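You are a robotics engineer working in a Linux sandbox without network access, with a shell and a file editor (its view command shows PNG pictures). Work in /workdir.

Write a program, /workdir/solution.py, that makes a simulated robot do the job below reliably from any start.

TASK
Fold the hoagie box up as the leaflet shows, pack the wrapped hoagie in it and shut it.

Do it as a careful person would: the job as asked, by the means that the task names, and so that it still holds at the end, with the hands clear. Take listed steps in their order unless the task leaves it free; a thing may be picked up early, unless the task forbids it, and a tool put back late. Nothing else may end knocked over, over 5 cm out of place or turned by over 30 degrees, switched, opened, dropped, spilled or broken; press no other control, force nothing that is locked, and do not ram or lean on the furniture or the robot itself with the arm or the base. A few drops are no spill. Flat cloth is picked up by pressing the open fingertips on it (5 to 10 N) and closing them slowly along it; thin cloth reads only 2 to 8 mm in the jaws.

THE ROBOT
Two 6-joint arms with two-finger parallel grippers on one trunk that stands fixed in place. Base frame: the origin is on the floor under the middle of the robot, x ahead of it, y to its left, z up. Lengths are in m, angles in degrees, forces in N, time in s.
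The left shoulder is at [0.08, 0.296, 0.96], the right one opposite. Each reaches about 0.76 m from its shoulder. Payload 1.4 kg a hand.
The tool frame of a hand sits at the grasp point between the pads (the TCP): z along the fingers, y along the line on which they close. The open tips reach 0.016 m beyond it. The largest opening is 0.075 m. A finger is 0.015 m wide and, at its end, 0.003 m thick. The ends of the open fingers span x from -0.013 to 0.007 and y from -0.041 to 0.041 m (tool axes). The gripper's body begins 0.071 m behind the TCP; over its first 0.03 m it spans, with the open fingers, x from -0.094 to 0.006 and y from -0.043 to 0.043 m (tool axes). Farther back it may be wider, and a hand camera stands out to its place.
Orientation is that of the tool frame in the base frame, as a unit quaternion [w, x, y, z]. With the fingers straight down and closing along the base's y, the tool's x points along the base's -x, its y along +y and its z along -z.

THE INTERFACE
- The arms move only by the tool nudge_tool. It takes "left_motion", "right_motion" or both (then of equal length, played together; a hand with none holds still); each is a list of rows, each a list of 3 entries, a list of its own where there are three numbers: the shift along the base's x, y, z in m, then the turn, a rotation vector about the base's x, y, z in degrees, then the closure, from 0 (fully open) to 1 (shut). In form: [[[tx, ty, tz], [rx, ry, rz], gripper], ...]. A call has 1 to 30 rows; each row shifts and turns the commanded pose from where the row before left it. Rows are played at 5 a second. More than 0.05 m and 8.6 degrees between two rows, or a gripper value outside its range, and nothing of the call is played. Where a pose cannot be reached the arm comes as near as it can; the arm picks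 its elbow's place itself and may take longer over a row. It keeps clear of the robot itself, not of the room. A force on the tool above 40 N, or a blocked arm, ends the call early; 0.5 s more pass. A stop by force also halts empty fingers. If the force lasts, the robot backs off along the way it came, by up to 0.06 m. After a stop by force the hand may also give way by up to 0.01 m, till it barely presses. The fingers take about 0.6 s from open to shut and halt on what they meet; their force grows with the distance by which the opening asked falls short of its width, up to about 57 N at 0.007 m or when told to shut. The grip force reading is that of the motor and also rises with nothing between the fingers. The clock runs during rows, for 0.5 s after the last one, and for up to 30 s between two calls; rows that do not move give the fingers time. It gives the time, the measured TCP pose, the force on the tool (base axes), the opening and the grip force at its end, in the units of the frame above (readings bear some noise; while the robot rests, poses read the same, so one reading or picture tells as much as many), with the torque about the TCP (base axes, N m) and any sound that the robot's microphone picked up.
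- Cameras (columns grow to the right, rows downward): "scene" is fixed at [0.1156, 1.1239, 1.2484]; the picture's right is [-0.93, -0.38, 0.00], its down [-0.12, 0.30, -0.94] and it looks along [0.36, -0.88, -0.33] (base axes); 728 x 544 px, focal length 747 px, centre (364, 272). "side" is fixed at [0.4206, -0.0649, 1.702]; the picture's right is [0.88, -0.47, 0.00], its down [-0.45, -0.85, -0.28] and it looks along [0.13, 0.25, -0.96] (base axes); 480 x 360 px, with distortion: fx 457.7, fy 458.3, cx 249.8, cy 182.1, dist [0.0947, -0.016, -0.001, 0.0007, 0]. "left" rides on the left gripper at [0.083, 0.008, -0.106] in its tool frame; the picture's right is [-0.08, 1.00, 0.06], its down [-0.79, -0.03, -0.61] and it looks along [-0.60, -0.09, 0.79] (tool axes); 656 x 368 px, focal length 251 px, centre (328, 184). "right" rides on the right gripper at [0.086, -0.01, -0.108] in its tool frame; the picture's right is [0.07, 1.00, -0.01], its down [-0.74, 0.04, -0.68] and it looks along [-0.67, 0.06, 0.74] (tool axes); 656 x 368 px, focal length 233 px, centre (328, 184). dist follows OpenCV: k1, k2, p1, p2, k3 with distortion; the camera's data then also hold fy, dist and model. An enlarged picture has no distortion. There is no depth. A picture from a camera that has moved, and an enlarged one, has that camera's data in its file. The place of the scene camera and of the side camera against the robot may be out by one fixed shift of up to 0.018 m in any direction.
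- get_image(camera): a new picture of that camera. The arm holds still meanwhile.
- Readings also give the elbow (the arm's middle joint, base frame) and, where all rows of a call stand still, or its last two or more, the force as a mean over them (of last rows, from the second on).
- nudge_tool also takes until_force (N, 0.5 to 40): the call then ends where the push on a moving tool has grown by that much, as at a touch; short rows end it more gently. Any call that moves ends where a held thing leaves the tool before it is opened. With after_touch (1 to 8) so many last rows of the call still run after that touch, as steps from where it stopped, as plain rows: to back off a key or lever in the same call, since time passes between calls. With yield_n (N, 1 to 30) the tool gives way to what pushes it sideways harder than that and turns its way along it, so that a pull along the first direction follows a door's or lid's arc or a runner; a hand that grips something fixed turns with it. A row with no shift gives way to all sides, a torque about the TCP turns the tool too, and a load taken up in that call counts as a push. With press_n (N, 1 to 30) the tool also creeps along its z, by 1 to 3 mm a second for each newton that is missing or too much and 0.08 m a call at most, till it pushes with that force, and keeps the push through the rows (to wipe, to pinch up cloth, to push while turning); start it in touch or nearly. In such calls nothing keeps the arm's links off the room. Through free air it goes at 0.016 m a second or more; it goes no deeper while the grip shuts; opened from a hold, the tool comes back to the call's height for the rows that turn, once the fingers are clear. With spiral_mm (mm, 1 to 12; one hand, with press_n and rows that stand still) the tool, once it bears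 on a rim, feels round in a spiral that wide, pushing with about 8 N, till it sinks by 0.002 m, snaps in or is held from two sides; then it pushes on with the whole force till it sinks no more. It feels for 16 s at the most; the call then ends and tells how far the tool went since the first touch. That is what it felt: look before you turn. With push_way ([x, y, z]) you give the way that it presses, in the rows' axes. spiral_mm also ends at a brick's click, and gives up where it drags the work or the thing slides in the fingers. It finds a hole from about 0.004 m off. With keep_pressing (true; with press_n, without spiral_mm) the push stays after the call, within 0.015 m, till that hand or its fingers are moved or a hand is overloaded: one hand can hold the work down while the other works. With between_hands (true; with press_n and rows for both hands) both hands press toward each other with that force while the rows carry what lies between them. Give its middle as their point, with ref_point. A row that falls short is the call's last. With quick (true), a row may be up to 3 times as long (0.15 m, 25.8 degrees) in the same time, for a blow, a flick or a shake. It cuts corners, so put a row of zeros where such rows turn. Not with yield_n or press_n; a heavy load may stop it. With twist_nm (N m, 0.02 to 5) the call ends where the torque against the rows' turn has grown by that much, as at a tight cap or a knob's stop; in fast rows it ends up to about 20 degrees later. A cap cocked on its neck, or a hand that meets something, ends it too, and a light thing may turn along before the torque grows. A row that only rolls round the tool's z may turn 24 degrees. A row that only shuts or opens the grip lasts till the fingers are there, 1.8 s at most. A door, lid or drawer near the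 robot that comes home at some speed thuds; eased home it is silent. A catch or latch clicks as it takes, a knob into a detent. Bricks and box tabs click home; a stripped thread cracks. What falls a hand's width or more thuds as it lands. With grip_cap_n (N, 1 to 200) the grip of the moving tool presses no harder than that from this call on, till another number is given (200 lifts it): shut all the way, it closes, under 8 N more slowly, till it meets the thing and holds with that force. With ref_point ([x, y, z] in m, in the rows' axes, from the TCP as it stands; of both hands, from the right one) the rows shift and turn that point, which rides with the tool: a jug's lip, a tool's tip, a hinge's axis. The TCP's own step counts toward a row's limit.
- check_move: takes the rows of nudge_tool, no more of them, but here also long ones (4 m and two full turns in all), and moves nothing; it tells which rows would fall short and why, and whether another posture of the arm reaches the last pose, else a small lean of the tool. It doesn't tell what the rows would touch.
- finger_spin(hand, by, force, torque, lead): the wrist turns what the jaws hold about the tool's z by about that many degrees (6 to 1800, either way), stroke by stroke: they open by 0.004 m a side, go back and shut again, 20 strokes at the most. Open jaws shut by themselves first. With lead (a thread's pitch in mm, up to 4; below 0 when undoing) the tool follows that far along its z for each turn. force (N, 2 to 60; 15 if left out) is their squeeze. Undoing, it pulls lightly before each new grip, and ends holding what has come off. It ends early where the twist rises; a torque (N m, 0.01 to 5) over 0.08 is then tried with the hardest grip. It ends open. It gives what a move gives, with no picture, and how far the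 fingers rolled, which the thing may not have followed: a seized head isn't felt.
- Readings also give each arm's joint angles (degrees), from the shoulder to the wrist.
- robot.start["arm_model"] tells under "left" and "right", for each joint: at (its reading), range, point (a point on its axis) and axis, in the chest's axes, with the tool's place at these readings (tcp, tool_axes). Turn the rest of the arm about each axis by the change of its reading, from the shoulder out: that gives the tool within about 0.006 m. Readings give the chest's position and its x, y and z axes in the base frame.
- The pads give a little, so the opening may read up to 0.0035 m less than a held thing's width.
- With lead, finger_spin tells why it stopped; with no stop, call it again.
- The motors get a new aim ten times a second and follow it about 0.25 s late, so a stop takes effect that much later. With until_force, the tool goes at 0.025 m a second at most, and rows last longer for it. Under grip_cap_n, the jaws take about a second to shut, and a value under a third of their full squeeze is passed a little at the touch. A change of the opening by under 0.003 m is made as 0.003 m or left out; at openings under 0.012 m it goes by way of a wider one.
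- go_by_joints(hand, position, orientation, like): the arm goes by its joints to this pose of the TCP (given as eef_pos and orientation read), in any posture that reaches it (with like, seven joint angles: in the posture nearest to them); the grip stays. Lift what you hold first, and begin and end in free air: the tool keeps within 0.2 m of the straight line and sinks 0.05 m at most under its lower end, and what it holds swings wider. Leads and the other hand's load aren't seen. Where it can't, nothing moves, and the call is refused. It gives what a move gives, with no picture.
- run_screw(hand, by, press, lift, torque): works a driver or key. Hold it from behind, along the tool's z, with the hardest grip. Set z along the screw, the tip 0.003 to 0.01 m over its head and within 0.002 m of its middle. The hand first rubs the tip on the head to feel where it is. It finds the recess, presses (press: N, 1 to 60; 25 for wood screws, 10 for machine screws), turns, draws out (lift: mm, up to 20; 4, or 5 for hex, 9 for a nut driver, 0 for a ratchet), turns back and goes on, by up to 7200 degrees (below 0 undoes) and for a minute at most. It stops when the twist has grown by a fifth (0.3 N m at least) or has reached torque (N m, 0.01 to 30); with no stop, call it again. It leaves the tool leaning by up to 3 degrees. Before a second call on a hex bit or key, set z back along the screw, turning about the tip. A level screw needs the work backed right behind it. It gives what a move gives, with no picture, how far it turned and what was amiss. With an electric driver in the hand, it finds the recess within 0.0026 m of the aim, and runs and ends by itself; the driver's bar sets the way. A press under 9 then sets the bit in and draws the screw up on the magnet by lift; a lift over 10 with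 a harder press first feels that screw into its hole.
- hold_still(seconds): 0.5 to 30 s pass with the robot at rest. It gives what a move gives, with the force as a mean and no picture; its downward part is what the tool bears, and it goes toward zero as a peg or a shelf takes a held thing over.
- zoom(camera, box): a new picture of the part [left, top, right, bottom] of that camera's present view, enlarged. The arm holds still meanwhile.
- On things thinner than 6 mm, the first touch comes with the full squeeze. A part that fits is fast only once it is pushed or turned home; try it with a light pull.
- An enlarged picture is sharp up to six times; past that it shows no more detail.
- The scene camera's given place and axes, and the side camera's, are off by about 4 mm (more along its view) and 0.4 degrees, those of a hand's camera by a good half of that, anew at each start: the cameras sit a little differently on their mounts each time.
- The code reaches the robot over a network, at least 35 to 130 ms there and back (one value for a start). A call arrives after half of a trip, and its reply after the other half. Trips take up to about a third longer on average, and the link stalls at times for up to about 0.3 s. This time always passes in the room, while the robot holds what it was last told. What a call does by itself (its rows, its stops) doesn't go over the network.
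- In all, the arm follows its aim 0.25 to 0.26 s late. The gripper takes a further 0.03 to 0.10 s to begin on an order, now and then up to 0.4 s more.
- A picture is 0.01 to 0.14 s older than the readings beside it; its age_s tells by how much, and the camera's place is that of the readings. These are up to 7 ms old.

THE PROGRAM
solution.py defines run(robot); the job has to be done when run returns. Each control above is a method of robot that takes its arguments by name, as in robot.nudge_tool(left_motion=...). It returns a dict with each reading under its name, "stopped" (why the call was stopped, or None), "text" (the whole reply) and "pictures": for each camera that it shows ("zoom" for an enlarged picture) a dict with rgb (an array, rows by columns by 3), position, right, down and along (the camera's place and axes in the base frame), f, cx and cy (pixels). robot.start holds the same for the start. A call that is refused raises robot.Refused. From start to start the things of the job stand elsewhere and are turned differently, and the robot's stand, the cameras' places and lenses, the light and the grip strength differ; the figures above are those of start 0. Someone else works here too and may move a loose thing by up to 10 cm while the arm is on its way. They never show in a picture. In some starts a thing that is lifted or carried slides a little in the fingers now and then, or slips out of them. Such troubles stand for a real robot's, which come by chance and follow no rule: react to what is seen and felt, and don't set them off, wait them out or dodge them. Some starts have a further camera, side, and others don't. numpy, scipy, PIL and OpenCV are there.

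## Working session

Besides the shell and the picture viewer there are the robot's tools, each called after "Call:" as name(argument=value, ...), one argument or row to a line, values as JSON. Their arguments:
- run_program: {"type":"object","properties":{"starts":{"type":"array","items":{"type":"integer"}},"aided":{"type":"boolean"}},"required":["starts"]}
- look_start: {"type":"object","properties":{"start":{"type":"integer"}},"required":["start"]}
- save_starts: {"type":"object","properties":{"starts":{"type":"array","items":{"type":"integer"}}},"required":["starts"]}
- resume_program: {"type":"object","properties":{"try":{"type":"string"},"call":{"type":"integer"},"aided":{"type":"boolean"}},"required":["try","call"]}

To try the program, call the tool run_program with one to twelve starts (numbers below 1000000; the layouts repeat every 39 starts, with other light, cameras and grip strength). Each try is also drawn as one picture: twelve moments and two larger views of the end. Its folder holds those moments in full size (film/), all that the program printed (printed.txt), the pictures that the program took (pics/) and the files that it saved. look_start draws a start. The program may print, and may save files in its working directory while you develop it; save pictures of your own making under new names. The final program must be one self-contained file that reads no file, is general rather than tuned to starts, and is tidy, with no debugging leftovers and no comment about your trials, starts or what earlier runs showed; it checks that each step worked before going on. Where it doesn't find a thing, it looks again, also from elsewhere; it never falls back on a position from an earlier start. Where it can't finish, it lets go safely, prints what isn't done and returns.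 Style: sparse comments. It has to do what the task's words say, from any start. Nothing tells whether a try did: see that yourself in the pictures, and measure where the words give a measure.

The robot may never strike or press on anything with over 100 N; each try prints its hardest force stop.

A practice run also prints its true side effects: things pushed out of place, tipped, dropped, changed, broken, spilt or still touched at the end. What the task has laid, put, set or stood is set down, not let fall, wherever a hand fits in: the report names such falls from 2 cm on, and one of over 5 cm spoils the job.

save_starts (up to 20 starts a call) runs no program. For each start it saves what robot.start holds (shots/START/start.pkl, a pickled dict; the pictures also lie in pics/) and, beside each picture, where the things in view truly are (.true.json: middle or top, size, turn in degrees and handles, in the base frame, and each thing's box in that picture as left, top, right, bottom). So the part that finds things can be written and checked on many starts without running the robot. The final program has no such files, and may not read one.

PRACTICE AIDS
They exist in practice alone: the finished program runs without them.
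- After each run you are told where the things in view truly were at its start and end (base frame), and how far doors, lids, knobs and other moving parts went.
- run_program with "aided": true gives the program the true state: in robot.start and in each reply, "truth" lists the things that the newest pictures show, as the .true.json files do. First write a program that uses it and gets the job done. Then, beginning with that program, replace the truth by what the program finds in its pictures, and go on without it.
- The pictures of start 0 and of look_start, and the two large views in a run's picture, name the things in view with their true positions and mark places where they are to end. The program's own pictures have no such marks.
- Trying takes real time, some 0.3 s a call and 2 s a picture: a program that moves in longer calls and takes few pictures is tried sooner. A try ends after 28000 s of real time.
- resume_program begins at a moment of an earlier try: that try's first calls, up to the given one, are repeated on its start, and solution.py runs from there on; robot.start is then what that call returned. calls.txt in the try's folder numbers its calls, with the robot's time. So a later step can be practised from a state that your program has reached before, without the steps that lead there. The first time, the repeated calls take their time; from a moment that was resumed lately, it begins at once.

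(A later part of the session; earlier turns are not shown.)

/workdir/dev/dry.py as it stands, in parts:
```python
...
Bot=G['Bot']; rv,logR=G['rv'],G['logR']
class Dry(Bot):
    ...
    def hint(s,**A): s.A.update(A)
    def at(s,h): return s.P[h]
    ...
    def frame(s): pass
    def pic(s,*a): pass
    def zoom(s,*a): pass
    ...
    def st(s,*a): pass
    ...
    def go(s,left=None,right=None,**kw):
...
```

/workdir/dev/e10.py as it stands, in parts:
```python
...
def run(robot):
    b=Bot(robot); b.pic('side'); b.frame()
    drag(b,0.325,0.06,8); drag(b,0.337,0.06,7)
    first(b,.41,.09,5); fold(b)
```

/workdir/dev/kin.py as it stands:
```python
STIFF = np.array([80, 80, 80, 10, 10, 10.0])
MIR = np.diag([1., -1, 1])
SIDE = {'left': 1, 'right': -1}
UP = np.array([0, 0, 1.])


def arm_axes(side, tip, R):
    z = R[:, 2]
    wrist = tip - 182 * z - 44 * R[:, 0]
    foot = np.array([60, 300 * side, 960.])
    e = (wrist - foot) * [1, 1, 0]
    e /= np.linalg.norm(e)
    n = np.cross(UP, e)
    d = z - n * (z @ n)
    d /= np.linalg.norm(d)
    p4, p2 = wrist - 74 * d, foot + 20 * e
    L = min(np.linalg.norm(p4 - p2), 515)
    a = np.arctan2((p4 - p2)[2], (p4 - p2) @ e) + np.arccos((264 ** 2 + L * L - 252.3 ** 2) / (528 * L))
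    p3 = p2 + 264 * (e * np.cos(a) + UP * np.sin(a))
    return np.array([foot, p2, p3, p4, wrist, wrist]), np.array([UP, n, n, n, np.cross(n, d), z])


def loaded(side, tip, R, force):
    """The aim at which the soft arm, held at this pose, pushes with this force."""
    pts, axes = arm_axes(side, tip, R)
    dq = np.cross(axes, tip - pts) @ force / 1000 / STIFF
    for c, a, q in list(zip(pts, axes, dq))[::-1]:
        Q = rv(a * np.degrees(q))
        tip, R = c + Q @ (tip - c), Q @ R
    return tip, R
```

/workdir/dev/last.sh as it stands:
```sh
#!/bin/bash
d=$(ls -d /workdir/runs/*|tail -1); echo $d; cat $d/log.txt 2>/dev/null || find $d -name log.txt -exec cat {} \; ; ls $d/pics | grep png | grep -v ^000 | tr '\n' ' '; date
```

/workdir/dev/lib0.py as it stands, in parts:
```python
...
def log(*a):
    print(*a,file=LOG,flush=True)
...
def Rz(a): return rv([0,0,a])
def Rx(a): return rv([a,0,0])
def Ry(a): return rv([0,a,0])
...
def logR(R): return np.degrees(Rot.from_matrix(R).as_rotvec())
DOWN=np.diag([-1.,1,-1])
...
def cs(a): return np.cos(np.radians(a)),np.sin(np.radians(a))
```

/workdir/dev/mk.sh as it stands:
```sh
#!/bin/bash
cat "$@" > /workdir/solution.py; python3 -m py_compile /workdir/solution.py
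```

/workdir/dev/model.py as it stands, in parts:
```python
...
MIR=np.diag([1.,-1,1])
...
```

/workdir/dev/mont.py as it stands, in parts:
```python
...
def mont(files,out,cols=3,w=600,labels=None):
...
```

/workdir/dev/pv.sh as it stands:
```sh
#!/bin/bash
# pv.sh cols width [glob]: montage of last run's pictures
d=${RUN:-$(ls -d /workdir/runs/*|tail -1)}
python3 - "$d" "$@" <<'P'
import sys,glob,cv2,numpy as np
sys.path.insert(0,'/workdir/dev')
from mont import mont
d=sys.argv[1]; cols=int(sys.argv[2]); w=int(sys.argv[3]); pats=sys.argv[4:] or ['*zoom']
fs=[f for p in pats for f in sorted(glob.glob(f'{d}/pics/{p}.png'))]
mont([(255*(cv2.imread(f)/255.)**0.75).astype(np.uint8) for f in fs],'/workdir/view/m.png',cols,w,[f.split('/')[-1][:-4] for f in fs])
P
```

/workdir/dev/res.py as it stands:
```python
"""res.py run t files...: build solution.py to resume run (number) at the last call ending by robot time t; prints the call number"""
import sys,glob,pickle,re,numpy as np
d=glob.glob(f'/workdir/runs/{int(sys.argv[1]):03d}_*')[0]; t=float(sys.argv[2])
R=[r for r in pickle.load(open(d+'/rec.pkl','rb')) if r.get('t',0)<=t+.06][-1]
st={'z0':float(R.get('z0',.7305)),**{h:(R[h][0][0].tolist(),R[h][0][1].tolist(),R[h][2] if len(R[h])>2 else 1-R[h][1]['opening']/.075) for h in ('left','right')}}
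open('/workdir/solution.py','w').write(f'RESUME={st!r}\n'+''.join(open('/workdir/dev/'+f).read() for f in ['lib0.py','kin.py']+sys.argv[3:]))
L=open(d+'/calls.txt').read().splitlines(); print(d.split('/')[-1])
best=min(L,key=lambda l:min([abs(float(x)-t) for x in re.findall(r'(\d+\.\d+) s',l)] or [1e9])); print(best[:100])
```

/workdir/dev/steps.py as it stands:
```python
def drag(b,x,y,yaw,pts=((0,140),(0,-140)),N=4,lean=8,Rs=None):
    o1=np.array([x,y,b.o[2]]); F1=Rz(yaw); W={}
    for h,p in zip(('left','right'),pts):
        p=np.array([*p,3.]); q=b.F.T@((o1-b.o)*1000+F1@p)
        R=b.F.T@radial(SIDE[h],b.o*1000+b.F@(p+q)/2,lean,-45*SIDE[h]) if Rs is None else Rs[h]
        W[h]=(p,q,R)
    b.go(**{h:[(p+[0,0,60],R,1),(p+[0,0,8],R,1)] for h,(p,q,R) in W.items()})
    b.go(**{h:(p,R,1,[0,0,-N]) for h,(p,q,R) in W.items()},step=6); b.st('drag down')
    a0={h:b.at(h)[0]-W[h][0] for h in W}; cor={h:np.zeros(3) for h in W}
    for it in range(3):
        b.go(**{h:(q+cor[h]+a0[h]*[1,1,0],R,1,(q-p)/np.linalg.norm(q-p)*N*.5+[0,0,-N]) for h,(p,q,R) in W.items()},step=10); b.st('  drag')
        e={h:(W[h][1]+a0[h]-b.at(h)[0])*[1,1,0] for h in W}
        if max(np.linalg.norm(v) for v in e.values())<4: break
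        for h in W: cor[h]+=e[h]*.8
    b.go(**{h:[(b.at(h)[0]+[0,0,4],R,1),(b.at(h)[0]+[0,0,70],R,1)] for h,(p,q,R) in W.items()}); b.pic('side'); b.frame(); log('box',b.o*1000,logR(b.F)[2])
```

Call:
resume_program(
  try="026_start10",
  call=43,
  aided=true,
)

```text
start 10: the program ran to its end; ended at 95 s after 26 calls; force stops 0; side effects: hoagie box is still touched; picture: runs/027_start10/film.png
truly, at the start (base frame, m): hoagie box middle [0.439, 0.093, 0.732], turned -92.0 degrees; wrapped hoagie middle [0.616, -0.139, 0.753], turned -10.0 degrees; hoagie box inside top [0.443, 0.093, 0.733], turned -92.0 degrees; hoagie box right front ear middle [0.353, -0.04, 0.732], turned to -0.0 degrees (shut 90.0, open 0.0); hoagie box right inner wall middle [0.432, -0.12, 0.732], turned to 0.0 degrees (shut 90.0, open 0.0); hoagie box right wall top middle [0.433, -0.087, 0.732], turned to 0.0 degrees (shut 90.0, open 0.0); hoagie box right outer wall middle [0.435, -0.053, 0.732], turned to 0.0 degrees (shut 90.0, open 0.0); hoagie box left front ear middle [0.362, 0.231, 0.732], turned to -0.0 degrees (shut 90.0, open 0.0); hoagie box front wall middle [0.357, 0.096, 0.732], turned to -0.0 degrees (shut 90.0, open 0.0); hoagie box left outer wall middle [0.444, 0.24, 0.732], turned to -0.0 degrees (shut 90.0, open 0.0); hoagie box right back ear middle [0.516, -0.045, 0.732], turned to 0.0 degrees (shut 90.0, open 0.0); hoagie box left wall top middle [0.445, 0.273, 0.732], turned to 0.0 degrees (shut 90.0, open 0.0); hoagie box left inner wall middle [0.446, 0.307, 0.732], turned to 0.0 degrees (shut 90.0, open 0.0); hoagie box left back ear middle [0.525, 0.226, 0.732], turned to 0.0 degrees (shut 90.0, open 0.0); hoagie box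 back wall middle [0.522, 0.09, 0.732], turned to -0.0 degrees (shut 90.0, open 0.0); hoagie box right lid wing middle [0.6, -0.039, 0.732], turned to 0.0 degrees (shut 90.0, open 0.0)
truly, at the end (base frame, m): hoagie box middle [0.361, 0.074, 0.732], turned -73.0 degrees; wrapped hoagie middle [0.616, -0.139, 0.753], turned -10.0 degrees; hoagie box inside top [0.365, 0.075, 0.733], turned -73.0 degrees; hoagie box front wall middle [0.282, 0.05, 0.732], turned to 1.1 degrees (shut 90.0, open 0.0); hoagie box back wall middle [0.44, 0.099, 0.74], turned to 15.0 degrees (shut 90.0, open 0.0); hoagie box right outer wall middle [0.405, -0.066, 0.732], turned to 0.0 degrees (shut 90.0, open 0.0); hoagie box left lid wing middle [0.476, 0.242, 0.765], turned to 16.0 degrees (shut 90.0, open 0.0); hoagie box lid middle [0.515, 0.122, 0.759], turned to -2.2 degrees (shut 90.0, open 0.0); hoagie box right front ear middle [0.324, -0.079, 0.733], turned to 1.2 degrees (shut 90.0, open 0.0); hoagie box right back ear middle [0.478, -0.031, 0.74], turned to 1.3 degrees (shut 90.0, open 0.0); hoagie box tuck flap middle [0.588, 0.145, 0.775], turned to -1.3 degrees (shut 90.0, open 0.0); hoagie box right wall top middle [0.415, -0.098, 0.732], turned to 1.0 degrees (shut 90.0, open 0.0); hoagie box left back ear middle [0.398, 0.228, 0.739], turned to 0.0 degrees (shut 90.0, open 0.0); hoagie box right inner wall middle [0.425, -0.13, 0.733], turned to 1.1 degrees (shut 90.0, open 0.0); hoagie box left outer wall middle [0.317, 0.214, 0.732], turned to 0.0 degrees (shut 90.0, open 0.0); hoagie box left front ear middle [0.243, 0.179, 0.732], turned to 0.1 degrees (shut 90.0, open 0.0)
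truly, parts that move: hoagie box right front ear turns from 90 (shut) to 0 (open) degrees: -0 at the start, -0 to 5 on the way, 1.2 at the end; hoagie box right inner wall turns from 90 (shut) to 0 (open) degrees: 0 at the start, 0 to 1.4 on the way, 1.1 at the end; hoagie box right wall top turns from 90 (shut) to 0 (open) degrees: 0 at the start, 0 to 1.7 on the way, 1 at the end; hoagie box right outer wall turns from 90 (shut) to 0 (open) degrees: 0 at the start, 0 to 5.2 on the way, 0 at the end; hoagie box left front ear turns from 90 (shut) to 0 (open) degrees: -0 at the start, -0 to 0.1 on the way, 0.1 at the end; hoagie box front wall turns from 90 (shut) to 0 (open) degrees: -0 at the start, -9.1 to 4.5 on the way, 1.1 at the end; hoagie box left outer wall turns from 90 (shut) to 0 (open) degrees: -0 at the start, -0 to 0.8 on the way, 0 at the end; hoagie box right back ear turns from 90 (shut) to 0 (open) degrees: 0 at the start, 0 to 1.4 on the way, 1.3 at the end
```

```bash
cd /workdir && dev/last.sh | cut -c1-130
```

```text
/workdir/runs/027_start10
under t64.6 L[169 112 39] d[4 -2 -7] f[1 2 -1] | B=30.9 lw=22.1 | box[-0 -1 1] y-88 t0
up40 t66.0 | B=45.8 Lid=1.4 lw=31.6 | box[-0 -3 1] y-89 t0
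up55 t67.2 | B=56.5 Lid=2.7 lw=33.3 | box[-0 -3 1] y-89 t0
up70 t68.5 | B=69.5 Lid=4.4 lw=21.4 | box[-1 -3 1] y-89 t0
up85 t69.7 | B=84.8 Lid=4.8 lw=19.1 | box[-1 -3 1] y-88 t0
up100 t70.9 | B=89.1 Lid=3.3 T=-2.0 lw=17.6 | box[-11 -3 1] y-82 t0
up115 t72.2 | B=85.9 Lid=1.2 T=-2.1 lw=17.3 | box[-27 -7 1] y-73 t0
dn108 t73.3 | B=81.0 Lid=2.1 T=-1.5 lw=16.2 | box[-28 -8 1] y-72 t0
dn100 t74.3 | B=74.7 Lid=2.2 lw=16.1 | box[-27 -9 1] y-72 t0
dn92 t75.4 | B=69.4 Lid=2.2 lw=16.1 | box[-27 -9 1] y-72 t0
dn84 t76.4 | B=64.2 Lid=2.2 lw=16.1 | box[-27 -9 1] y-72 t0
dn76 t77.5 | B=59.8 Lid=2.2 lw=16.1 | box[-27 -9 1] y-72 t0
dn68 t78.5 | B=54.9 Lid=2.2 lw=16.1 | box[-27 -9 1] y-72 t0
dn60 t79.5 | B=50.7 Lid=2.0 lw=16.1 | box[-27 -9 1] y-72 t0
dn45 t80.8 | B=43.8 Lid=1.3 lw=16.0 | box[-27 -9 1] y-73 t0
front t84.0 | B=40.8 Lid=0.9 lw=16.0 | box[-27 -9 1] y-73 t0
rev50 t85.6 | B=32.3 Lid=-0.4 lw=16.0 | box[-27 -9 1] y-73 t0
rev40 t86.7 | B=27.9 Lid=-1.1 lw=16.0 | box[-27 -9 1] y-73 t0
rev30 t87.7 | B=23.8 Lid=-1.7 lw=16.0 | box[-27 -9 1] y-73 t0
rev20 t88.8 | B=16.9 Lid=-2.2 lw=16.0 | box[-27 -9 1] y-73 t0
rev10 t89.8 | B=9.5 Lid=-2.5 lw=16.0 | box[-27 -9 1] y-73 t0
rev3 t90.9 | B=4.2 Lid=-2.5 lw=16.0 | box[-27 -9 1] y-73 t0
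rel20 t92.1 | B=14.3 Lid=-2.3 lw=16.0 | box[-27 -9 1] y-73 t0
rel40 t93.4 | B=15.0 Lid=-2.2 lw=16.0 | box[-27 -9 1] y-73 t0
rel70 t95.1 | B=15.0 Lid=-2.2 lw=16.0 | box[-27 -9 1] y-73 t0
056_side.png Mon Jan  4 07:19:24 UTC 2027
```

```bash
cd /workdir
cat dev/lay2.py dev/stats.py dev/mont.py | head -70
python3 - <<'E'
import sys; sys.path.insert(0,'/workdir/dev')
import pickle,json,cv2,numpy as np
from mont import mont
ims=[]
for s in range(39):
    c=pickle.load(open(f'/workdir/shots/{s}/start.pkl','rb'))['pictures']['scene']
    T=json.load(open(f'/workdir/shots/{s}/pics/000_scene.true.json'))['things']
    z=[t for t in T if t['name'].startswith('hoagie box') and 'centre' in t][0]['centre'][2]
    X,Y=np.meshgrid(np.arange(.80,.10,-.005),np.arange(.60,-.50,-.005),indexing='ij')
    P=np.stack([X,Y,X*0+z],-1)-c['position']
    u=c['cx']+c['f']*(P@c['right'])/(P@c['along']); v=c['cy']+c['f']*(P@c['down'])/(P@c['along'])
    im=cv2.remap(c['rgb'][...,::-1].copy(),u.astype('f4'),v.astype('f4'),cv2.INTER_AREA)
    im=(255*(im/255.)**.75).astype('u1')
    for x in (.2,.3,.4): r=int((.8-x)/.005); im[r,::6]=(0,255,255)
    im[::6,120]=(0,255,255)
    ims.append(im)
mont(ims,'/workdir/view/m.png',7,220,[str(i) for i in range(39)])
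E
```

```text
import sys; sys.path.insert(0,'dev')
from rect import *; from stats import things
from mont import mont
ims=[]
for s in map(int,sys.argv[1:]):
    z=things(s)['hoagie box']['centre'][2]-.0015
    im=rect(f'shots/{s}/pics/000_side.png',[0,0],0,z,res=0.002,ur=(0.1,1.0),vr=(-0.6,0.6))
    im2=rect(f'shots/{s}/pics/000_scene.png',[0,0],0,z,res=0.002,ur=(0.1,1.0),vr=(-0.6,0.6))
    for i in (im,im2):
        i[:]=(255*(i/255.)**.75)
        for x in range(2,10): cv2.line(i,(0,int((1-x/10)/.002)),(600,int((1-x/10)/.002)),(0,255,0),1) if x<5 else None; cv2.putText(i,str(x/10),(2,int((1-x/10)/.002)),0,.4,(0,255,255))
        cv2.line(i,(300,0),(300,450),(0,255,0),1); cv2.putText(i,str(s),(280,20),0,.6,(0,255,255))
    ims+=[im,im2]
cv2.imwrite('view/m.png',np.vstack([np.hstack(ims[0::2]),np.hstack(ims[1::2])]))
import json,glob,pickle,numpy as np
def things(s):
    T={}
    for f in glob.glob(f'shots/{s}/pics/*.true.json'):
        for t in json.load(open(f))['things']: T.setdefault(t['name'],t)
    return T
if __name__=='__main__':
  names=set()
  for s in range(39):
    T=things(s); names|=set(T)
    d=pickle.load(open(f'shots/{s}/start.pkl','rb'))
    b=T['hoagie box'];h=T['wrapped hoagie']
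    print(s,b['centre'],b['size'],b['yaw'],'|',h['centre'],h['size'],h['yaw'],'|',T['hoagie box inside']['size'],'side' in d['pictures'],np.round(d['pictures']['scene']['position'],2),d['pictures']['scene']['f'],d['pictures']['scene']['rgb'].shape[:2], d['pictures']['left']['rgb'].shape[:2],d['pictures']['left']['f'])
  print(names)
  T=things(7)
  for k,v in T.items(): print(v)
import sys,cv2,numpy as np
def mont(files,out,cols=3,w=600,labels=None):
    ims=[]
    for i,f in enumerate(files):
        im=cv2.imread(f) if isinstance(f,str) else f
        if im is None: im=np.zeros((300,400,3),np.uint8)
        im=cv2.resize(im,(w,int(im.shape[0]*w/im.shape[1])),interpolation=cv2.INTER_AREA if w<im.shape[1] else cv2.INTER_CUBIC)
        lab=labels[i] if labels else (f[-28:] if isinstance(f,str) else str(i))
        cv2.putText(im,lab,(4,14),0,0.45,(0,255,255),1)
        ims.append(im)
    h=max(i.shape[0] for i in ims)
    ims=[np.pad(i,((0,h-i.shape[0]),(0,0),(0,0))) for i in ims]
    while len(ims)%cols: ims.append(np.zeros_like(ims[0]))
    cv2.imwrite(out,np.vstack([np.hstack(ims[i:i+cols]) for i in range(0,len(ims),cols)]))
if __name__=='__main__':
    mont(sys.argv[4:],sys.argv[1],int(sys.argv[2]),int(sys.argv[3]))
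```

View /workdir/view/m.png

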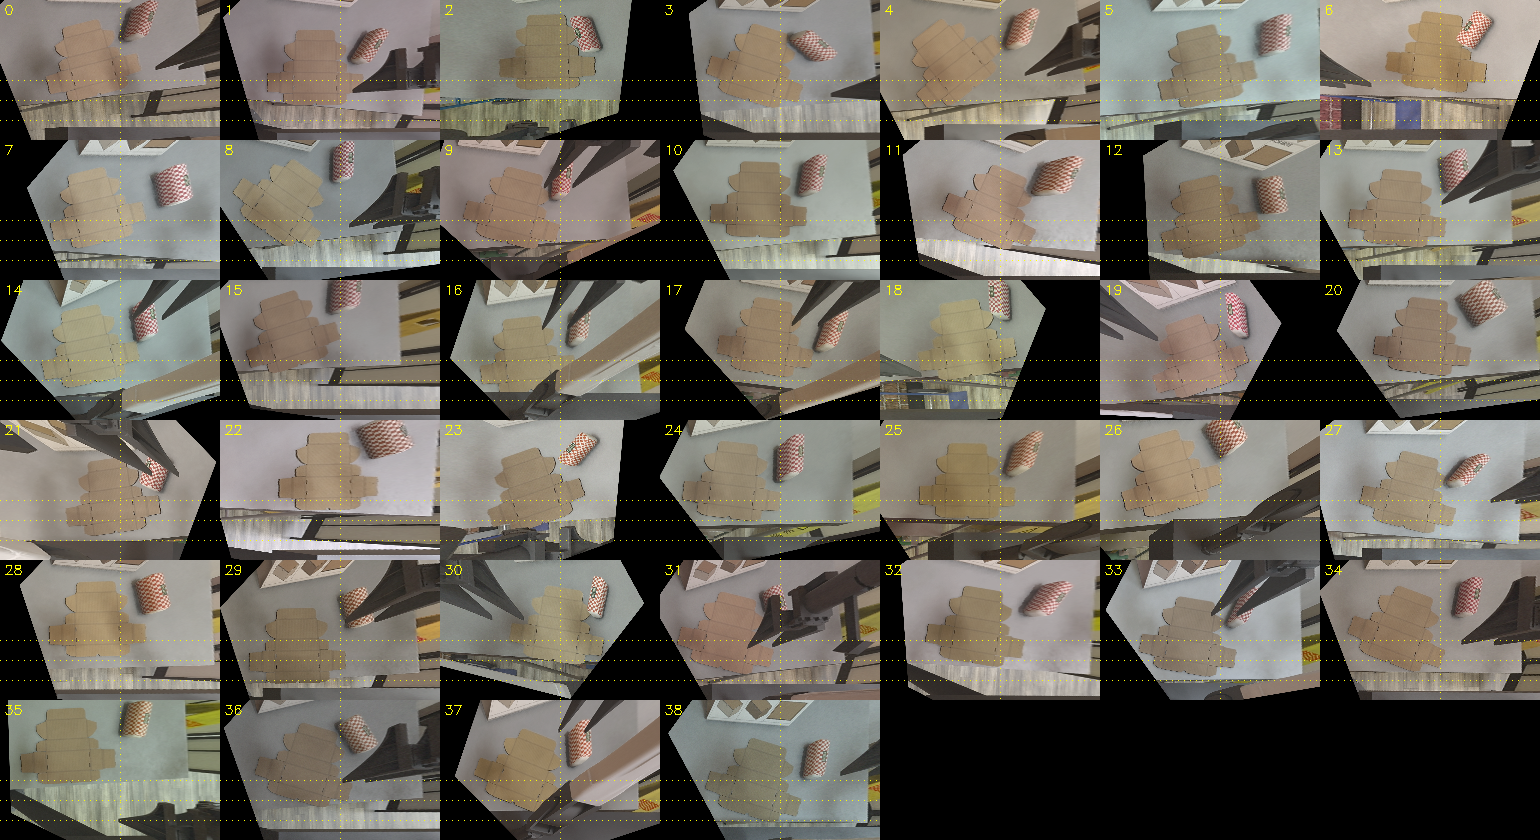

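```bash
cd /workdir && cat >> dev/steps.py <<'E'
HOLD=Ry(-10)@Rx(15)@Rz(90)@DOWN
HOLD2=Ry(-28)@Rx(15)@Rz(90)@DOWN
def mir(q,s): return q if s>0 else (MIR@q[0],MIR@q[1]@MIR,*q[2:3],*[MIR@f for f in q[3:]])
def hold(b,h,p,R,N=15,up=50):
    p=np.array([*p,4.]); b.go(**{h:[(p+[0,0,up],R,1),(p+[0,0,12],R,1)]})
    b.go(**{h:[(p,R,1),(p,R,1,[0,0,-N])]},step=8); b.st('hold',[h])
def unhold(b,h,up=60):
    p,R=b.at(h); b.go(**{h:[(p+[0,0,2],R,1),(p+[0,0,up],R,1)]})
def turned(pose,c,Q): return (c+Q@(pose[0]-c),Q@pose[1],*pose[2:])
def into(b,q,x,y,yaw):
    Q=b.F.T@Rz(yaw); return (b.F.T@([x,y,b.o[2]]-b.o)*1000+Q@q[0],Q@q[1],q[2])
def wing(w,B=0,M=0,d=26,g=1,piv=52.5,psi=28):
    c,s=cs(w); q=(np.array([176,104.8+d*c,1.5+d*s]),Rx(w)@Rz(psi)@Rx(-90)@DOWN,g)
    q=turned(q,np.array([piv,0,1.5]),Ry(-B))
    return (*q,Ry(-B)@[0,0,M*1000/(176-piv)])
def wingpose(th,piv=52.5,r=124,v=110,yaw=20,M=0,steep=0,d=None):
    c,s=cs(th); lean=np.interp(th,[45,90,150],[60,55,48]); d=np.interp(th,[130,178],[6,1]) if d is None else d
    R=Rz(yaw*np.interp(th,[20,90],[1,0]))@Rx(-lean)@DOWN
    a=th+steep; f=M*1000/r/cs(steep)[0]*np.array([-cs(a)[1],0,cs(a)[0]])
    return np.array([piv+r*c+d*s,v,1.5+r*s-d*c]),R,1,f
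E
cat > dev/e12.py <<'E'
def first(b,x,y,yaw):
    RP=Ry(10)@Rz(90)@DOWN; t=14; E=np.array([-67,0,0.]); R=wing(28)[1]
    L=lambda k,g,z=0:turned((np.array([176-k*.45,130+k*.9,z]),R,g),E,Ry(-t))
    b.go(right=[([-102,-30,60],RP,1),([-102,-30,8],RP,1)],left=[L(80,.3,40),L(60,.3,8)])
    b.go(right=([-102,-30,-10.5],RP,1),step=5); b.st('seesaw',['right'])
    b.go(left=[L(0,.3,-3)],step=15); b.st('around',['left'])
    b.go(left=[L(0,1,-3)]); b.st('shut',[]); log(b.r['left_opening'],b.r['left_gripper_force'])
    b.go(right=[([-102,-30,70],RP,1)])
    q=wing(35)[:3]; q=(q[0]+[0,0,25],*q[1:])
    b.go(left=[q,into(b,q,x,y,yaw)]); b.st('carried',['left'])
    b.pic('side'); b.frame(); log('box',b.o*1000,logR(b.F)[2]); b.st('down',['left'])
def lifts(b):
    e=(b.at('left')[0]-wing(35)[0])*[1,1,0]; log('e',e)
    W=lambda B,M=0,w=35,**k:(lambda q:(q[0]+Ry(-B)@e,*q[1:]))(wing(w,B,M,**k))
    hold(b,'right',(-76,-30),HOLD2,18,up=70)
    b.go(left=[W(t,.3,piv=-52.5) for t in (15,30,45,60,75)],step=20); b.st('door'); b.zoom([0,0,80],150)
    b.go(left=[W(t,.3*max(t-30,0)/45,piv=-52.5) for t in (60,45,30)],step=20)
    unhold(b,'right',50); b.go(left=[W(t,piv=-52.5) for t in (15,3)],step=20); b.st('free',['left']); b.hint(F=33)
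    hold(b,'right',(-32,-30),HOLD2,15,up=60)
    b.go(left=[W(t,.3) for t in (15,30,45,55)],step=15); b.st('B55',['left'])
    q=W(24); b.go(left=[W(40,.15),q[:3],(*q[:2],.5)]); b.go(left=(q[0]-50*q[1][:,2],q[1],.5)); b.st('open',[]); b.hint(B=22)
def back(b):
    L=wingpose
    b.go(left=[L(14,v=190),L(10,v=180),L(10)]); b.st('under',['left'])
    b.go(left=[L(t,M=.3) for t in (30,45,60,75,90,105,120)]+[L(132,M=.35,steep=25)],step=15); b.st('132')
    b.zoom([0,0,60],150)
    p,R=b.at('right'); b.go(right=[(p+[0,0,2],R,1),(p+[-30,-10,45],R,1),(p+[-65,-130,75],R,1),([-70,-260,90],R,1)]); b.st('left alone',['left'])
    for t in (145,158,168,175): b.go(left=[L(t,M=.4,steep=min(25,175-t))],step=15); b.st(str(t),['left'])
    b.zoom([0,0,30],150)
    b.go(left=[L(t,M=.4*max(t-88,0)/90,steep=min(25,170-t)) for t in (158,145,130,115,100,85,72)]+[L(72,v=200)],step=15); b.st('off',[])
def run(robot):
    b=Bot(robot); b.pic('side'); b.frame()
    first(b,.42,.09,0); lifts(b); back(b)
E
python3 dev/dry.py .345 .066 3.5 'first(b,.42,.09,0)' steps.py e12.py; for x in .42 .47; do echo $x; python3 dev/dry.py $x .09 0 '(b.go(left=wing(35)),lifts(b),back(b))' steps.py e12.py; done; sed -n 12,16p runs/026_start10/calls.txt; grep -n 't2[0-3]' runs/026_start10/log.txt | cut -c1-40
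```

```text
.42
4 lifts 16 [L j4 -147 @5.0]
5 lifts 17 [L j4 -133 @0.3]
10 lifts 20 [L j4 -103 @4.0] [L cam/table -0 @4.0] [L cam/lo 0 @4.0] [L cam/lt 0 @4.0] [L cam/li 0 @3.7]
11 lifts 21 [L j4 -92 @0.3] [L cam/table 4 @0.3] [L cam/lo 2 @0.3] [L cam/lt 2 @0.3] [L cam/li 1 @0.3]
13 back 24 [L reach 3 @1.0]
20 back 30 [L reach 1 @8.0] [L j4 -94 @8.0]
.47
4 lifts 16 [L j4 -133 @5.0]
5 lifts 17 [L j4 -121 @0.3]
10 lifts 20 [L cam/table -0 @4.0] [L cam/lo 0 @4.0] [L cam/lt 0 @4.0] [L cam/li 0 @3.7] [L j4 -93 @4.0]
11 lifts 21 [L cam/table 4 @0.3] [L cam/lo 2 @0.3] [L cam/lt 2 @0.3] [L cam/li 1 @0.3]
13 back 24 [L reach -42 @1.0]
14 back 25 [L reach -17 @2.0] [L j4 -87 @5.0]
20 back 30 [L reach -44 @8.0]
12 18.4 s nudge_tool
13 19.3 s nudge_tool
14 20.9 s nudge_tool
15 21.1 s get_image
16 24.5 s nudge_tool
```

```bash
cd /workdir && python3 - <<'E'
s=open('dev/steps.py').read()
s=s.replace("r=124,v=110,yaw=20,","r=120,v=104,yaw=30,").replace("R=Rz(yaw*np.interp(th,[20,90],[1,0]))","R=Rz(yaw*np.interp(th,[20,90,120],[1,.2,0]))")
open('dev/steps.py','w').write(s)
E
cat > dev/e12.py <<'E'
def first(b,x,y,yaw):
    RP=Ry(10)@Rz(90)@DOWN; t=14; E=np.array([-67,0,0.]); R=wing(28)[1]
    L=lambda k,g,z=0:turned((np.array([176-k*.45,130+k*.9,z]),R,g),E,Ry(-t))
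    b.go(right=[([-102,-30,60],RP,1),([-102,-30,8],RP,1)],left=[L(80,.3,40),L(60,.3,8)])
    b.go(right=([-102,-30,-10.5],RP,1),step=5); b.st('seesaw',['right'])
    b.go(left=[L(0,.3,-3)],step=15); b.st('around',['left'])
    b.go(left=[L(0,1,-3)]); b.st('shut',[]); log(b.r['left_opening'],b.r['left_gripper_force'])
    b.go(right=[([-102,-30,50],RP,1)])
    b.go(left=wing(42,4)[:3]); b.st('flat',['left'])
    hold(b,'right',(0,-30),HOLD,15,up=50)
    b.go(left=[wing(30,t,.3) for t in (15,30,48)],step=15); b.st('B48',['left']); b.hint(B=20)
    b.go(left=[wing(35,22)],step=15); unhold(b,'right')
    q=wing(35,22)[:3]; q=(q[0]+[0,0,10],*q[1:])
    b.go(left=[q,into(b,q,x,y,yaw)]); b.st('carried',['left'])
    q=into(b,wing(35,18),x,y,yaw)
    b.go(left=[q,(*q[:2],.6)]); b.go(left=(q[0]-50*q[1][:,2]-[0,0,10],q[1],.6)); b.st('open',[])
    b.pic('side'); b.frame(); log('box',b.o*1000,logR(b.F)[2])
def back(b):
    L=wingpose; b.hint(B=20)
    hold(b,'right',(-36,-30),HOLD2,15,up=60)
    b.go(left=[L(14,v=180,r=85),L(10,v=175,r=85),L(9)]); b.st('under',['left'])
    b.go(left=[L(t,M=.3) for t in (30,45,60,75,90,105,120)]+[L(132,M=.35,steep=25)],step=15); b.st('132')
    b.zoom([0,0,60],150)
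    p,R=b.at('right'); b.go(right=[(p+[0,0,2],R,1),(p+[-30,-10,45],R,1),(p+[-65,-130,75],R,1),([-70,-260,90],R,1)]); b.st('left alone',['left'])
    for t in (145,158,168,175): b.go(left=[L(t,M=.4,steep=min(25,175-t))],step=15); b.st(str(t),['left'])
    b.zoom([0,0,30],150)
    b.go(left=[L(t,M=.4*max(t-88,0)/90,steep=min(25,170-t)) for t in (158,145,130,115,100,85,75)]+[L(75,v=175,r=140)],step=15); b.st('off',[])
def run(robot):
    b=Bot(robot); b.pic('side'); b.frame()
    first(b,.42,.09,0); back(b)
E
for x in .267 .345 .447; do echo $x; python3 dev/dry.py $x .066 3.5 'first(b,.42,.09,0)' steps.py e12.py; done; for x in .40 .44; do echo $x; python3 dev/dry.py $x .09 0 '(b.go(left=wing(35)),back(b))' steps.py e12.py; done; python3 dev/res.py 26 20.9 steps.py e12.py
```

```text
.267
1 first 4 [L cam/stand 15 @0.7] [R f+/stand 1 @1.3] [L j5 -70 @1.0] [R f-/stand 17 @1.0] [R body/stand 0 @1.0]
2 first 5 [R f+/stand 1 @0.3] [R f-/stand 17 @0.3] [R body/stand 0 @0.3]
5 first 8 [R f+/stand 1 @0.3] [R f-/stand 17 @0.3] [R body/stand 0 @0.3]
7 hold -15 [R body/stand 8 @0.3]
9 first 11 [L j4 -135 @3.0] [L cam/lo 0 @3.0] [L cam/table 1 @3.0] [L cam/lt 0 @3.0] [L cam/li 0 @3.0]
10 first 12 [L j4 -112 @0.3] [L cam/lo 4 @0.3] [L cam/lt 5 @0.3]
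.345
9 first 11 [L j4 -114 @3.0] [L cam/lo 0 @3.0] [L cam/table 1 @3.0] [L cam/lt 0 @3.0] [L cam/li 0 @3.0]
10 first 12 [L j4 -94 @0.3] [L cam/lo 4 @0.3] [L cam/lt 5 @0.3]
.447
9 first 11 [L cam/lo 0 @3.0] [L cam/table 1 @3.0] [L cam/lt 0 @3.0] [L cam/li 0 @3.0] [L j4 -92 @3.0]
10 first 12 [L cam/lo 4 @0.3] [L cam/lt 5 @0.3]
.40
.44
026_start10
14 20.9 s nudge_tool
```

Call:
resume_program(
  try="026_start10",
  call=14,
  aided=true,
)

```text
start 10: the program ran to its end; ended at 75 s after 29 calls; force stops 0; side effects: none; picture: runs/028_start10/film.png
truly, at the start (base frame, m): hoagie box middle [0.439, 0.093, 0.732], turned -92.0 degrees; wrapped hoagie middle [0.616, -0.139, 0.753], turned -10.0 degrees; hoagie box inside top [0.443, 0.093, 0.733], turned -92.0 degrees; hoagie box right front ear middle [0.353, -0.04, 0.732], turned to -0.0 degrees (shut 90.0, open 0.0); hoagie box right inner wall middle [0.432, -0.12, 0.732], turned to 0.0 degrees (shut 90.0, open 0.0); hoagie box right wall top middle [0.433, -0.087, 0.732], turned to 0.0 degrees (shut 90.0, open 0.0); hoagie box right outer wall middle [0.435, -0.053, 0.732], turned to 0.0 degrees (shut 90.0, open 0.0); hoagie box left front ear middle [0.362, 0.231, 0.732], turned to -0.0 degrees (shut 90.0, open 0.0); hoagie box front wall middle [0.357, 0.096, 0.732], turned to -0.0 degrees (shut 90.0, open 0.0); hoagie box left outer wall middle [0.444, 0.24, 0.732], turned to -0.0 degrees (shut 90.0, open 0.0); hoagie box right back ear middle [0.516, -0.045, 0.732], turned to 0.0 degrees (shut 90.0, open 0.0); hoagie box left wall top middle [0.445, 0.273, 0.732], turned to 0.0 degrees (shut 90.0, open 0.0); hoagie box left inner wall middle [0.446, 0.307, 0.732], turned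 to 0.0 degrees (shut 90.0, open 0.0); hoagie box left back ear middle [0.525, 0.226, 0.732], turned to 0.0 degrees (shut 90.0, open 0.0); hoagie box back wall middle [0.522, 0.09, 0.732], turned to -0.0 degrees (shut 90.0, open 0.0); hoagie box right lid wing middle [0.6, -0.039, 0.732], turned to 0.0 degrees (shut 90.0, open 0.0)
truly, at the end (base frame, m): hoagie box middle [0.346, 0.06, 0.732], turned -88.0 degrees; wrapped hoagie middle [0.616, -0.139, 0.753], turned -10.0 degrees; hoagie box inside top [0.35, 0.061, 0.733], turned -88.0 degrees; hoagie box left back ear middle [0.422, 0.199, 0.732], turned to 0.0 degrees (shut 90.0, open 0.0); hoagie box left wall top middle [0.339, 0.241, 0.732], turned to 0.1 degrees (shut 90.0, open 0.0); hoagie box left inner wall middle [0.337, 0.274, 0.732], turned to 0.0 degrees (shut 90.0, open 0.0); hoagie box left outer wall middle [0.34, 0.207, 0.732], turned to -0.0 degrees (shut 90.0, open 0.0); hoagie box left lid wing middle [0.505, 0.194, 0.732], turned to -0.0 degrees (shut 90.0, open 0.0); hoagie box left front ear middle [0.259, 0.193, 0.732], turned to 0.0 degrees (shut 90.0, open 0.0); hoagie box back wall middle [0.429, 0.064, 0.732], turned to -0.0 degrees (shut 90.0, open 0.0); hoagie box lid middle [0.51, 0.067, 0.732], turned to 0.0 degrees (shut 90.0, open 0.0); hoagie box right inner wall middle [0.354, -0.153, 0.732], turned to -0.0 degrees (shut 90.0, open 0.0); hoagie box right wall top middle [0.353, -0.12, 0.732], turned to 0.2 degrees (shut 90.0, open 0.0); hoagie box tuck flap middle [0.588, 0.07, 0.732], turned to -0.0 degrees (shut 90.0, open 0.0); hoagie box front wall middle [0.263, 0.057, 0.732], turned to 0.0 degrees (shut 90.0, open 0.0); hoagie box right outer wall middle [0.352, -0.086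, 0.732], turned to 0.0 degrees (shut 90.0, open 0.0)
truly, parts that move: hoagie box right front ear turns from 90 (shut) to 0 (open) degrees: -0 at the start, -0 to -0 on the way, 0 at the end; hoagie box right inner wall turns from 90 (shut) to 0 (open) degrees: 0 at the start, 0 to 0 on the way, -0 at the end; hoagie box right wall top turns from 90 (shut) to 0 (open) degrees: 0 at the start, 0 to 0.2 on the way, 0.2 at the end; hoagie box right outer wall turns from 90 (shut) to 0 (open) degrees: 0 at the start, 0 to 0 on the way, 0 at the end; hoagie box left front ear turns from 90 (shut) to 0 (open) degrees: -0 at the start, -0 to -0 on the way, 0 at the end; hoagie box front wall turns from 90 (shut) to 0 (open) degrees: -0 at the start, -0 to -0 on the way, 0 at the end; hoagie box left outer wall turns from 90 (shut) to 0 (open) degrees: -0 at the start, -0 to -0 on the way, -0 at the end; hoagie box right back ear turns from 90 (shut) to 0 (open) degrees: 0 at the start, 0 to 0 on the way, 0 at the end
```

```bash
cd /workdir && dev/last.sh | cut -c1-200; dev/pv.sh 2 560
```

```text
/workdir/runs/028_start10
seesaw t24.9 R[-101 -122 94] d[-1 92 -105] f[1 0 1] |  | box[0 0 1] y-86 t0
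around t26.6 L[-55 118 25] d[225 12 31] f[-3 3 0] |  | box[0 0 1] y-86 t0
shut t27.9 |  | box[0 0 1] y-86 t0
0.0 41.0
flat t30.4 L[-51 115 3] d[226 9 24] f[-2 1 1] |  | box[0 0 1] y-86 t0
hold t35.4 R[-45 -159 66] d[1 90 -104] f[-3 -3 1] |  | box[0 0 1] y-86 t0
   SHORT left  row 7 (row 7: the arm would meet the robot's body; short by 0.012 m and 6.0 degrees)
B48 t37.5 L[-69 113 47] d[0 0 0] f[1 1 -0] |  | box[0 0 1] y-86 t0
carried t45.4 L[249 131 75] d[-1 1 -3] f[-4 -1 2] |  | box[0 0 1] y-86 t0
open t47.7 |  | box[0 0 1] y-86 t0
box [344 65 730] 4.45560283332631
hold t53.3 R[-84 -169 62] d[-2 91 -106] f[-1 -1 -1] |  | box[0 0 1] y-86 t0
under t55.9 L[171 106 17] d[1 -2 -3] f[-1 0 0] |  | box[2 -5 1] y-88 t0
132 t61.4 L[-32 110 87] d[-0 -1 -2] f[-0 1 0] R[-84 -169 62] d[-2 91 -106] f[-0 0 -0] |  | box[2 -5 1] y-88 t0
left alone t66.2 L[-32 109 87] d[0 -1 -2] f[-0 1 -0] |  | box[2 -5 1] y-88 t0
145 t67.2 L[-47 112 66] d[-1 -2 -2] f[1 1 0] |  | box[2 -5 1] y-88 t0
158 t68.2 L[-58 112 44] d[-2 -2 -4] f[0 -1 1] |  | box[2 -5 1] y-88 t0
   SHORT left  row 2 (row 2: the arm would meet the robot's body; short by 0.011 m and 0.0 degrees)
168 t69.2 L[-60 112 37] d[0 0 0] f[0 0 1] |  | box[2 -5 1] y-88 t0
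   SHORT left  row 1 (row 1: the arm would meet the robot's body; short by 0.011 m and 0.0 degrees)
175 t70.1 L[-60 112 37] d[0 0 0] f[1 0 0] |  | box[2 -5 1] y-88 t0
off t75.3 |  | box[2 -5 1] y-88 t0
020_side.png 039_side.png 047_scene.png 048_zoom.png 055_zoom.png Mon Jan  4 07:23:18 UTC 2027
```

View /workdir/view/m.png

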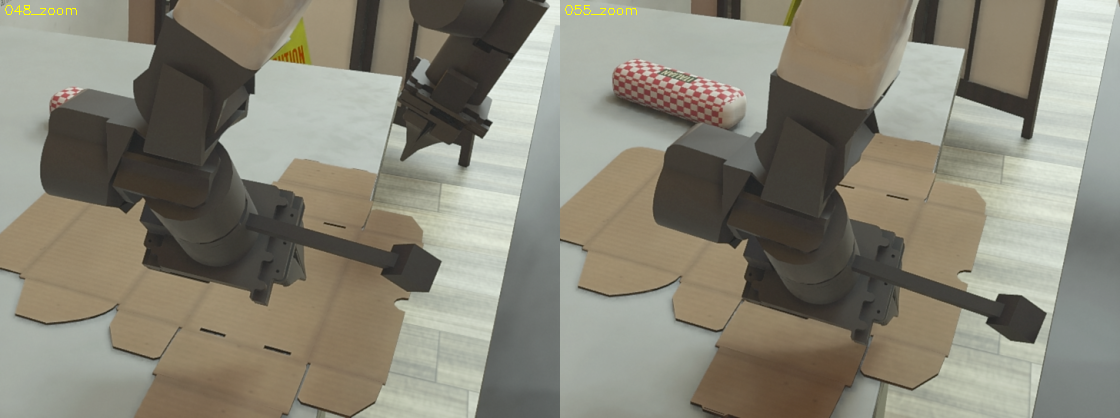

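```bash
cd /workdir && python3 - <<'E'
s=open('dev/e12.py').read()
a=s.index('def first'); b=s.index('def back')
s=s[:a]+'''def first(b,x,y,yaw):
    RP=Ry(np.interp(b.o[0],[.27,.34],[28,10]))@Rz(90)@DOWN; t=14; E=np.array([-67,0,0.]); psi=np.interp(b.o[0],[.31,.45],[0,24])
    W=lambda *a:wing(*a,psi=psi); R=W(32)[1]; c,s=cs(psi)
    L=lambda k,g,z=0:turned((np.array([176-k*s,130+k*c,z]),R,g),E,Ry(-t))
    b.go(right=[([-90,-30,50],RP,1),([-100,-30,8],RP,1)],left=[L(80,.3,40),L(60,.3,8)])
    b.go(right=([-100,-30,-10],RP,1),step=5); b.st('seesaw',['right'])
    b.go(left=[L(0,.3,-3)],step=15); b.st('around',['left'])
    b.go(left=[L(0,1,-3)]); b.st('shut',[]); log(b.r['left_opening'],b.r['left_gripper_force'])
    b.go(right=[([-92,-30,50],RP,1)])
    b.go(left=W(50,6)[:3]); b.st('flat',['left'])
    hold(b,'right',(5,-30),Ry(-5)@Rx(15)@Rz(90)@DOWN,15,up=50)
    b.go(left=[W(50,t,.3) for t in (15,30,50)],step=15); b.st('B50',['left']); b.hint(B=20)
    b.go(left=[W(50,22)],step=15); unhold(b,'right')
    q=W(50,22)[:3]; q=(q[0]+[0,0,10],*q[1:])
    b.go(left=[q,into(b,q,x,y,yaw)]); b.st('carried',['left'])
    q=into(b,W(40,18),x,y,yaw)
    b.go(left=[q,(*q[:2],.5)]); b.go(left=(q[0]-45*q[1][:,2]-[0,0,12],q[1],.5)); b.st('open',[])
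    b.pic('side'); b.frame(); log('box',b.o*1000,logR(b.F)[2])
'''+s[b:]
s=s.replace("    first(b,.42","    drag(b,0.325,0.06,8); drag(b,0.337,0.06,7)\n    first(b,.42")
open('dev/e12.py','w').write(s)
E
for x in .267:.39 .30:.42 .345:.42 .40:.42 .447:.44; do echo $x; python3 dev/dry.py ${x%:*} .066 0 "first(b,${x#*:},.09,0)" steps.py e12.py; done; dev/mk.sh dev/lib0.py dev/kin.py dev/steps.py dev/e12.py
```

```text
.267:.39
1 first 5 [R f+/stand 14 @2.0] [R f-/stand 17 @2.0] [R body/stand 18 @2.0]
2 first 6 [R f+/stand 14 @0.3] [R f-/stand 17 @0.3] [R body/stand 18 @0.3]
5 first 9 [R f+/stand 17 @0.3] [R f-/stand 20 @0.3]
.30:.42
.345:.42
.40:.42
.447:.44
```

Call:
run_program(
  starts=[10],
  aided=true,
)

```text
start 10: the program ran to its end; ended at 73 s after 42 calls; force stops 0; side effects: none; picture: runs/029_start10/film.png
truly, at the start (base frame, m): hoagie box middle [0.439, 0.093, 0.732], turned -92.0 degrees; wrapped hoagie middle [0.616, -0.139, 0.753], turned -10.0 degrees; hoagie box inside top [0.443, 0.093, 0.733], turned -92.0 degrees; hoagie box right front ear middle [0.353, -0.04, 0.732], turned to -0.0 degrees (shut 90.0, open 0.0); hoagie box right inner wall middle [0.432, -0.12, 0.732], turned to 0.0 degrees (shut 90.0, open 0.0); hoagie box right wall top middle [0.433, -0.087, 0.732], turned to 0.0 degrees (shut 90.0, open 0.0); hoagie box right outer wall middle [0.435, -0.053, 0.732], turned to 0.0 degrees (shut 90.0, open 0.0); hoagie box left front ear middle [0.362, 0.231, 0.732], turned to -0.0 degrees (shut 90.0, open 0.0); hoagie box front wall middle [0.357, 0.096, 0.732], turned to -0.0 degrees (shut 90.0, open 0.0); hoagie box left outer wall middle [0.444, 0.24, 0.732], turned to -0.0 degrees (shut 90.0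, open 0.0); hoagie box right back ear middle [0.516, -0.045, 0.732], turned to 0.0 degrees (shut 90.0, open 0.0); hoagie box left wall top middle [0.445, 0.273, 0.732], turned to 0.0 degrees (shut 90.0, open 0.0); hoagie box left inner wall middle [0.446, 0.307, 0.732], turned to 0.0 degrees (shut 90.0, open 0.0); hoagie box left back ear middle [0.525, 0.226, 0.732], turned to 0.0 degrees (shut 90.0, open 0.0); hoagie box back wall middle [0.522, 0.09, 0.732], turned to -0.0 degrees (shut 90.0, open 0.0); hoagie box right lid wing middle [0.6, -0.039, 0.732], turned to 0.0 degrees (shut 90.0, open 0.0)
truly, at the end (base frame, m): hoagie box middle [0.344, 0.04, 0.732], turned -72.0 degrees; wrapped hoagie middle [0.616, -0.139, 0.753], turned -10.0 degrees; hoagie box inside top [0.348, 0.041, 0.733], turned -72.0 degrees; hoagie box right front ear middle [0.307, -0.114, 0.733], turned to 1.2 degrees (shut 90.0, open 0.0); hoagie box right inner wall middle [0.409, -0.163, 0.732], turned to 0.1 degrees (shut 90.0, open 0.0); hoagie box right wall top middle [0.399, -0.132, 0.732], turned to 0.3 degrees (shut 90.0, open 0.0); hoagie box right outer wall middle [0.388, -0.099, 0.732], turned to 0.0 degrees (shut 90.0, open 0.0); hoagie box left lid wing middle [0.405, 0.19, 0.832], turned to 29.8 degrees (shut 90.0, open 0.0); hoagie box right back ear middle [0.45, -0.068, 0.756], turned to 0.0 degrees (shut 90.0, open 0.0); hoagie box tuck flap middle [0.492, 0.087, 0.891], turned to -1.2 degrees (shut 90.0, open 0.0); hoagie box right lid wing middle [0.49, -0.046, 0.826], turned to 0.0 degrees (shut 90.0, open 0.0); hoagie box left back ear middle [0.368, 0.19, 0.756], turned to -1.5 degrees (shut 90.0, open 0.0); hoagie box lid middle [0.452, 0.075, 0.826],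 turned to 0.8 degrees (shut 90.0, open 0.0); hoagie box front wall middle [0.265, 0.015, 0.732], turned to 1.0 degrees (shut 90.0, open 0.0); hoagie box back wall middle [0.41, 0.061, 0.757], turned to 56.8 degrees (shut 90.0, open 0.0); hoagie box left wall top middle [0.289, 0.212, 0.732], turned to 0.1 degrees (shut 90.0, open 0.0)
truly, parts that move: hoagie box right front ear turns from 90 (shut) to 0 (open) degrees: -0 at the start, -0 to 1.5 on the way, 1.2 at the end; hoagie box right inner wall turns from 90 (shut) to 0 (open) degrees: 0 at the start, 0 to 0.1 on the way, 0.1 at the end; hoagie box right wall top turns from 90 (shut) to 0 (open) degrees: 0 at the start, 0 to 0.3 on the way, 0.3 at the end; hoagie box right outer wall turns from 90 (shut) to 0 (open) degrees: 0 at the start, 0 to 1.4 on the way, 0 at the end; hoagie box left front ear turns from 90 (shut) to 0 (open) degrees: -0 at the start, -0 to 0.1 on the way, 0.1 at the end; hoagie box front wall turns from 90 (shut) to 0 (open) degrees: -0 at the start, -9.1 to 1.3 on the way, 1 at the end; hoagie box left outer wall turns from 90 (shut) to 0 (open) degrees: -0 at the start, -0 to 0.5 on the way, 0.5 at the end; hoagie box right back ear turns from 90 (shut) to 0 (open) degrees: 0 at the start, 0 to 0 on the way, 0 at the end
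```

```bash
cd /workdir && dev/last.sh | grep -v drag | cut -c1-200; dev/pv.sh 2 560
```

```text
/workdir/runs/029_start10
box [354 68 730] 1.2346317054041125
box [345 65 730] 3.7152891054287527
seesaw t25.8 R[-99 -28 -2] d[-1 -2 -8] f[1 -0 3] | F=-2.5 | box[-2 0 16] y-86 t14
around t27.4 L[168 129 54] d[1 1 1] f[2 0 -1] | F=-2.5 | box[-2 0 16] y-86 t14
shut t28.7 | F=-9.1 Lid=7.5 lw=33.0 | box[-2 0 8] y-86 t6
0.0021 54.3
flat t31.1 L[169 120 35] d[4 1 -1] f[-4 0 -0] | B=2.0 Lid=4.4 lw=52.5 | box[-5 5 1] y-87 t0
hold t35.8 R[3 -29 5] d[-36 -36 -43] f[2 1 16] | B=2.8 Lid=3.8 lw=52.6 | box[-5 6 1] y-87 t0
B50 t38.0 L[115 120 106] d[-3 -4 5] f[4 -1 -1] | B=43.0 Lid=7.0 lw=53.4 | box[-5 6 1] y-87 t0
carried t43.2 L[240 128 76] d[4 3 0] f[-5 -1 0] | B=19.2 Lid=2.4 rfe=1.5 lw=51.7 | box[73 21 5] y-91 t2
open t45.6 | B=15.7 Lid=0.4 lw=29.2 | box[77 21 15] y-92 t15
box [420 91 730] -1.4878675288277774
hold t51.4 R[-40 -31 4] d[-49 -52 -60] f[-1 -2 15] | B=14.5 lw=29.2 | box[-2 -0 1] y-92 t0
under t53.8 L[170 110 14] d[2 -6 -0] f[1 2 -1] | B=13.2 Lid=-0.7 lw=44.0 | box[-1 -1 1] y-92 t0
132 t59.2 L[-12 108 96] d[-19 0 -13] f[5 1 4] R[-41 -31 4] d[-49 -52 -61] f[3 -1 10] | B=128.7 Lid=2.0 lw=31.3 | box[-2 -0 1] y-92 t0
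left alone t63.6 L[-21 109 91] d[-10 -1 -8] f[-0 -1 1] | B=69.2 Lid=1.2 lw=30.4 | box[-58 -31 1] y-71 t0
145 t64.7 L[-46 112 63] d[-2 -2 -2] f[1 1 -0] | B=64.7 Lid=1.2 lw=29.9 | box[-60 -33 1] y-70 t0
158 t65.7 L[-55 108 49] d[-5 2 -11] f[2 2 2] | B=57.8 Lid=2.5 lbe=-6.3 lw=38.5 | box[-59 -50 10] y-61 t10
168 t66.8 L[-64 108 28] d[-3 2 -11] f[-1 -1 5] | B=56.5 Lid=2.3 lbe=-3.5 lw=41.1 | box[-66 -52 25] y-65 t27
175 t67.8 L[-69 104 21] d[-1 6 -18] f[0 0 4] | B=56.4 Lid=3.6 lbe=-2.8 lw=44.8 | box[-69 -52 30] y-67 t33
off t73.4 | B=56.8 Lid=0.8 lbe=-1.5 lw=29.8 | box[-75 -53 1] y-72 t0
001_side.png 010_side.png 019_side.png 038_side.png 045_zoom.png 052_zoom.png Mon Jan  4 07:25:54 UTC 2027
```

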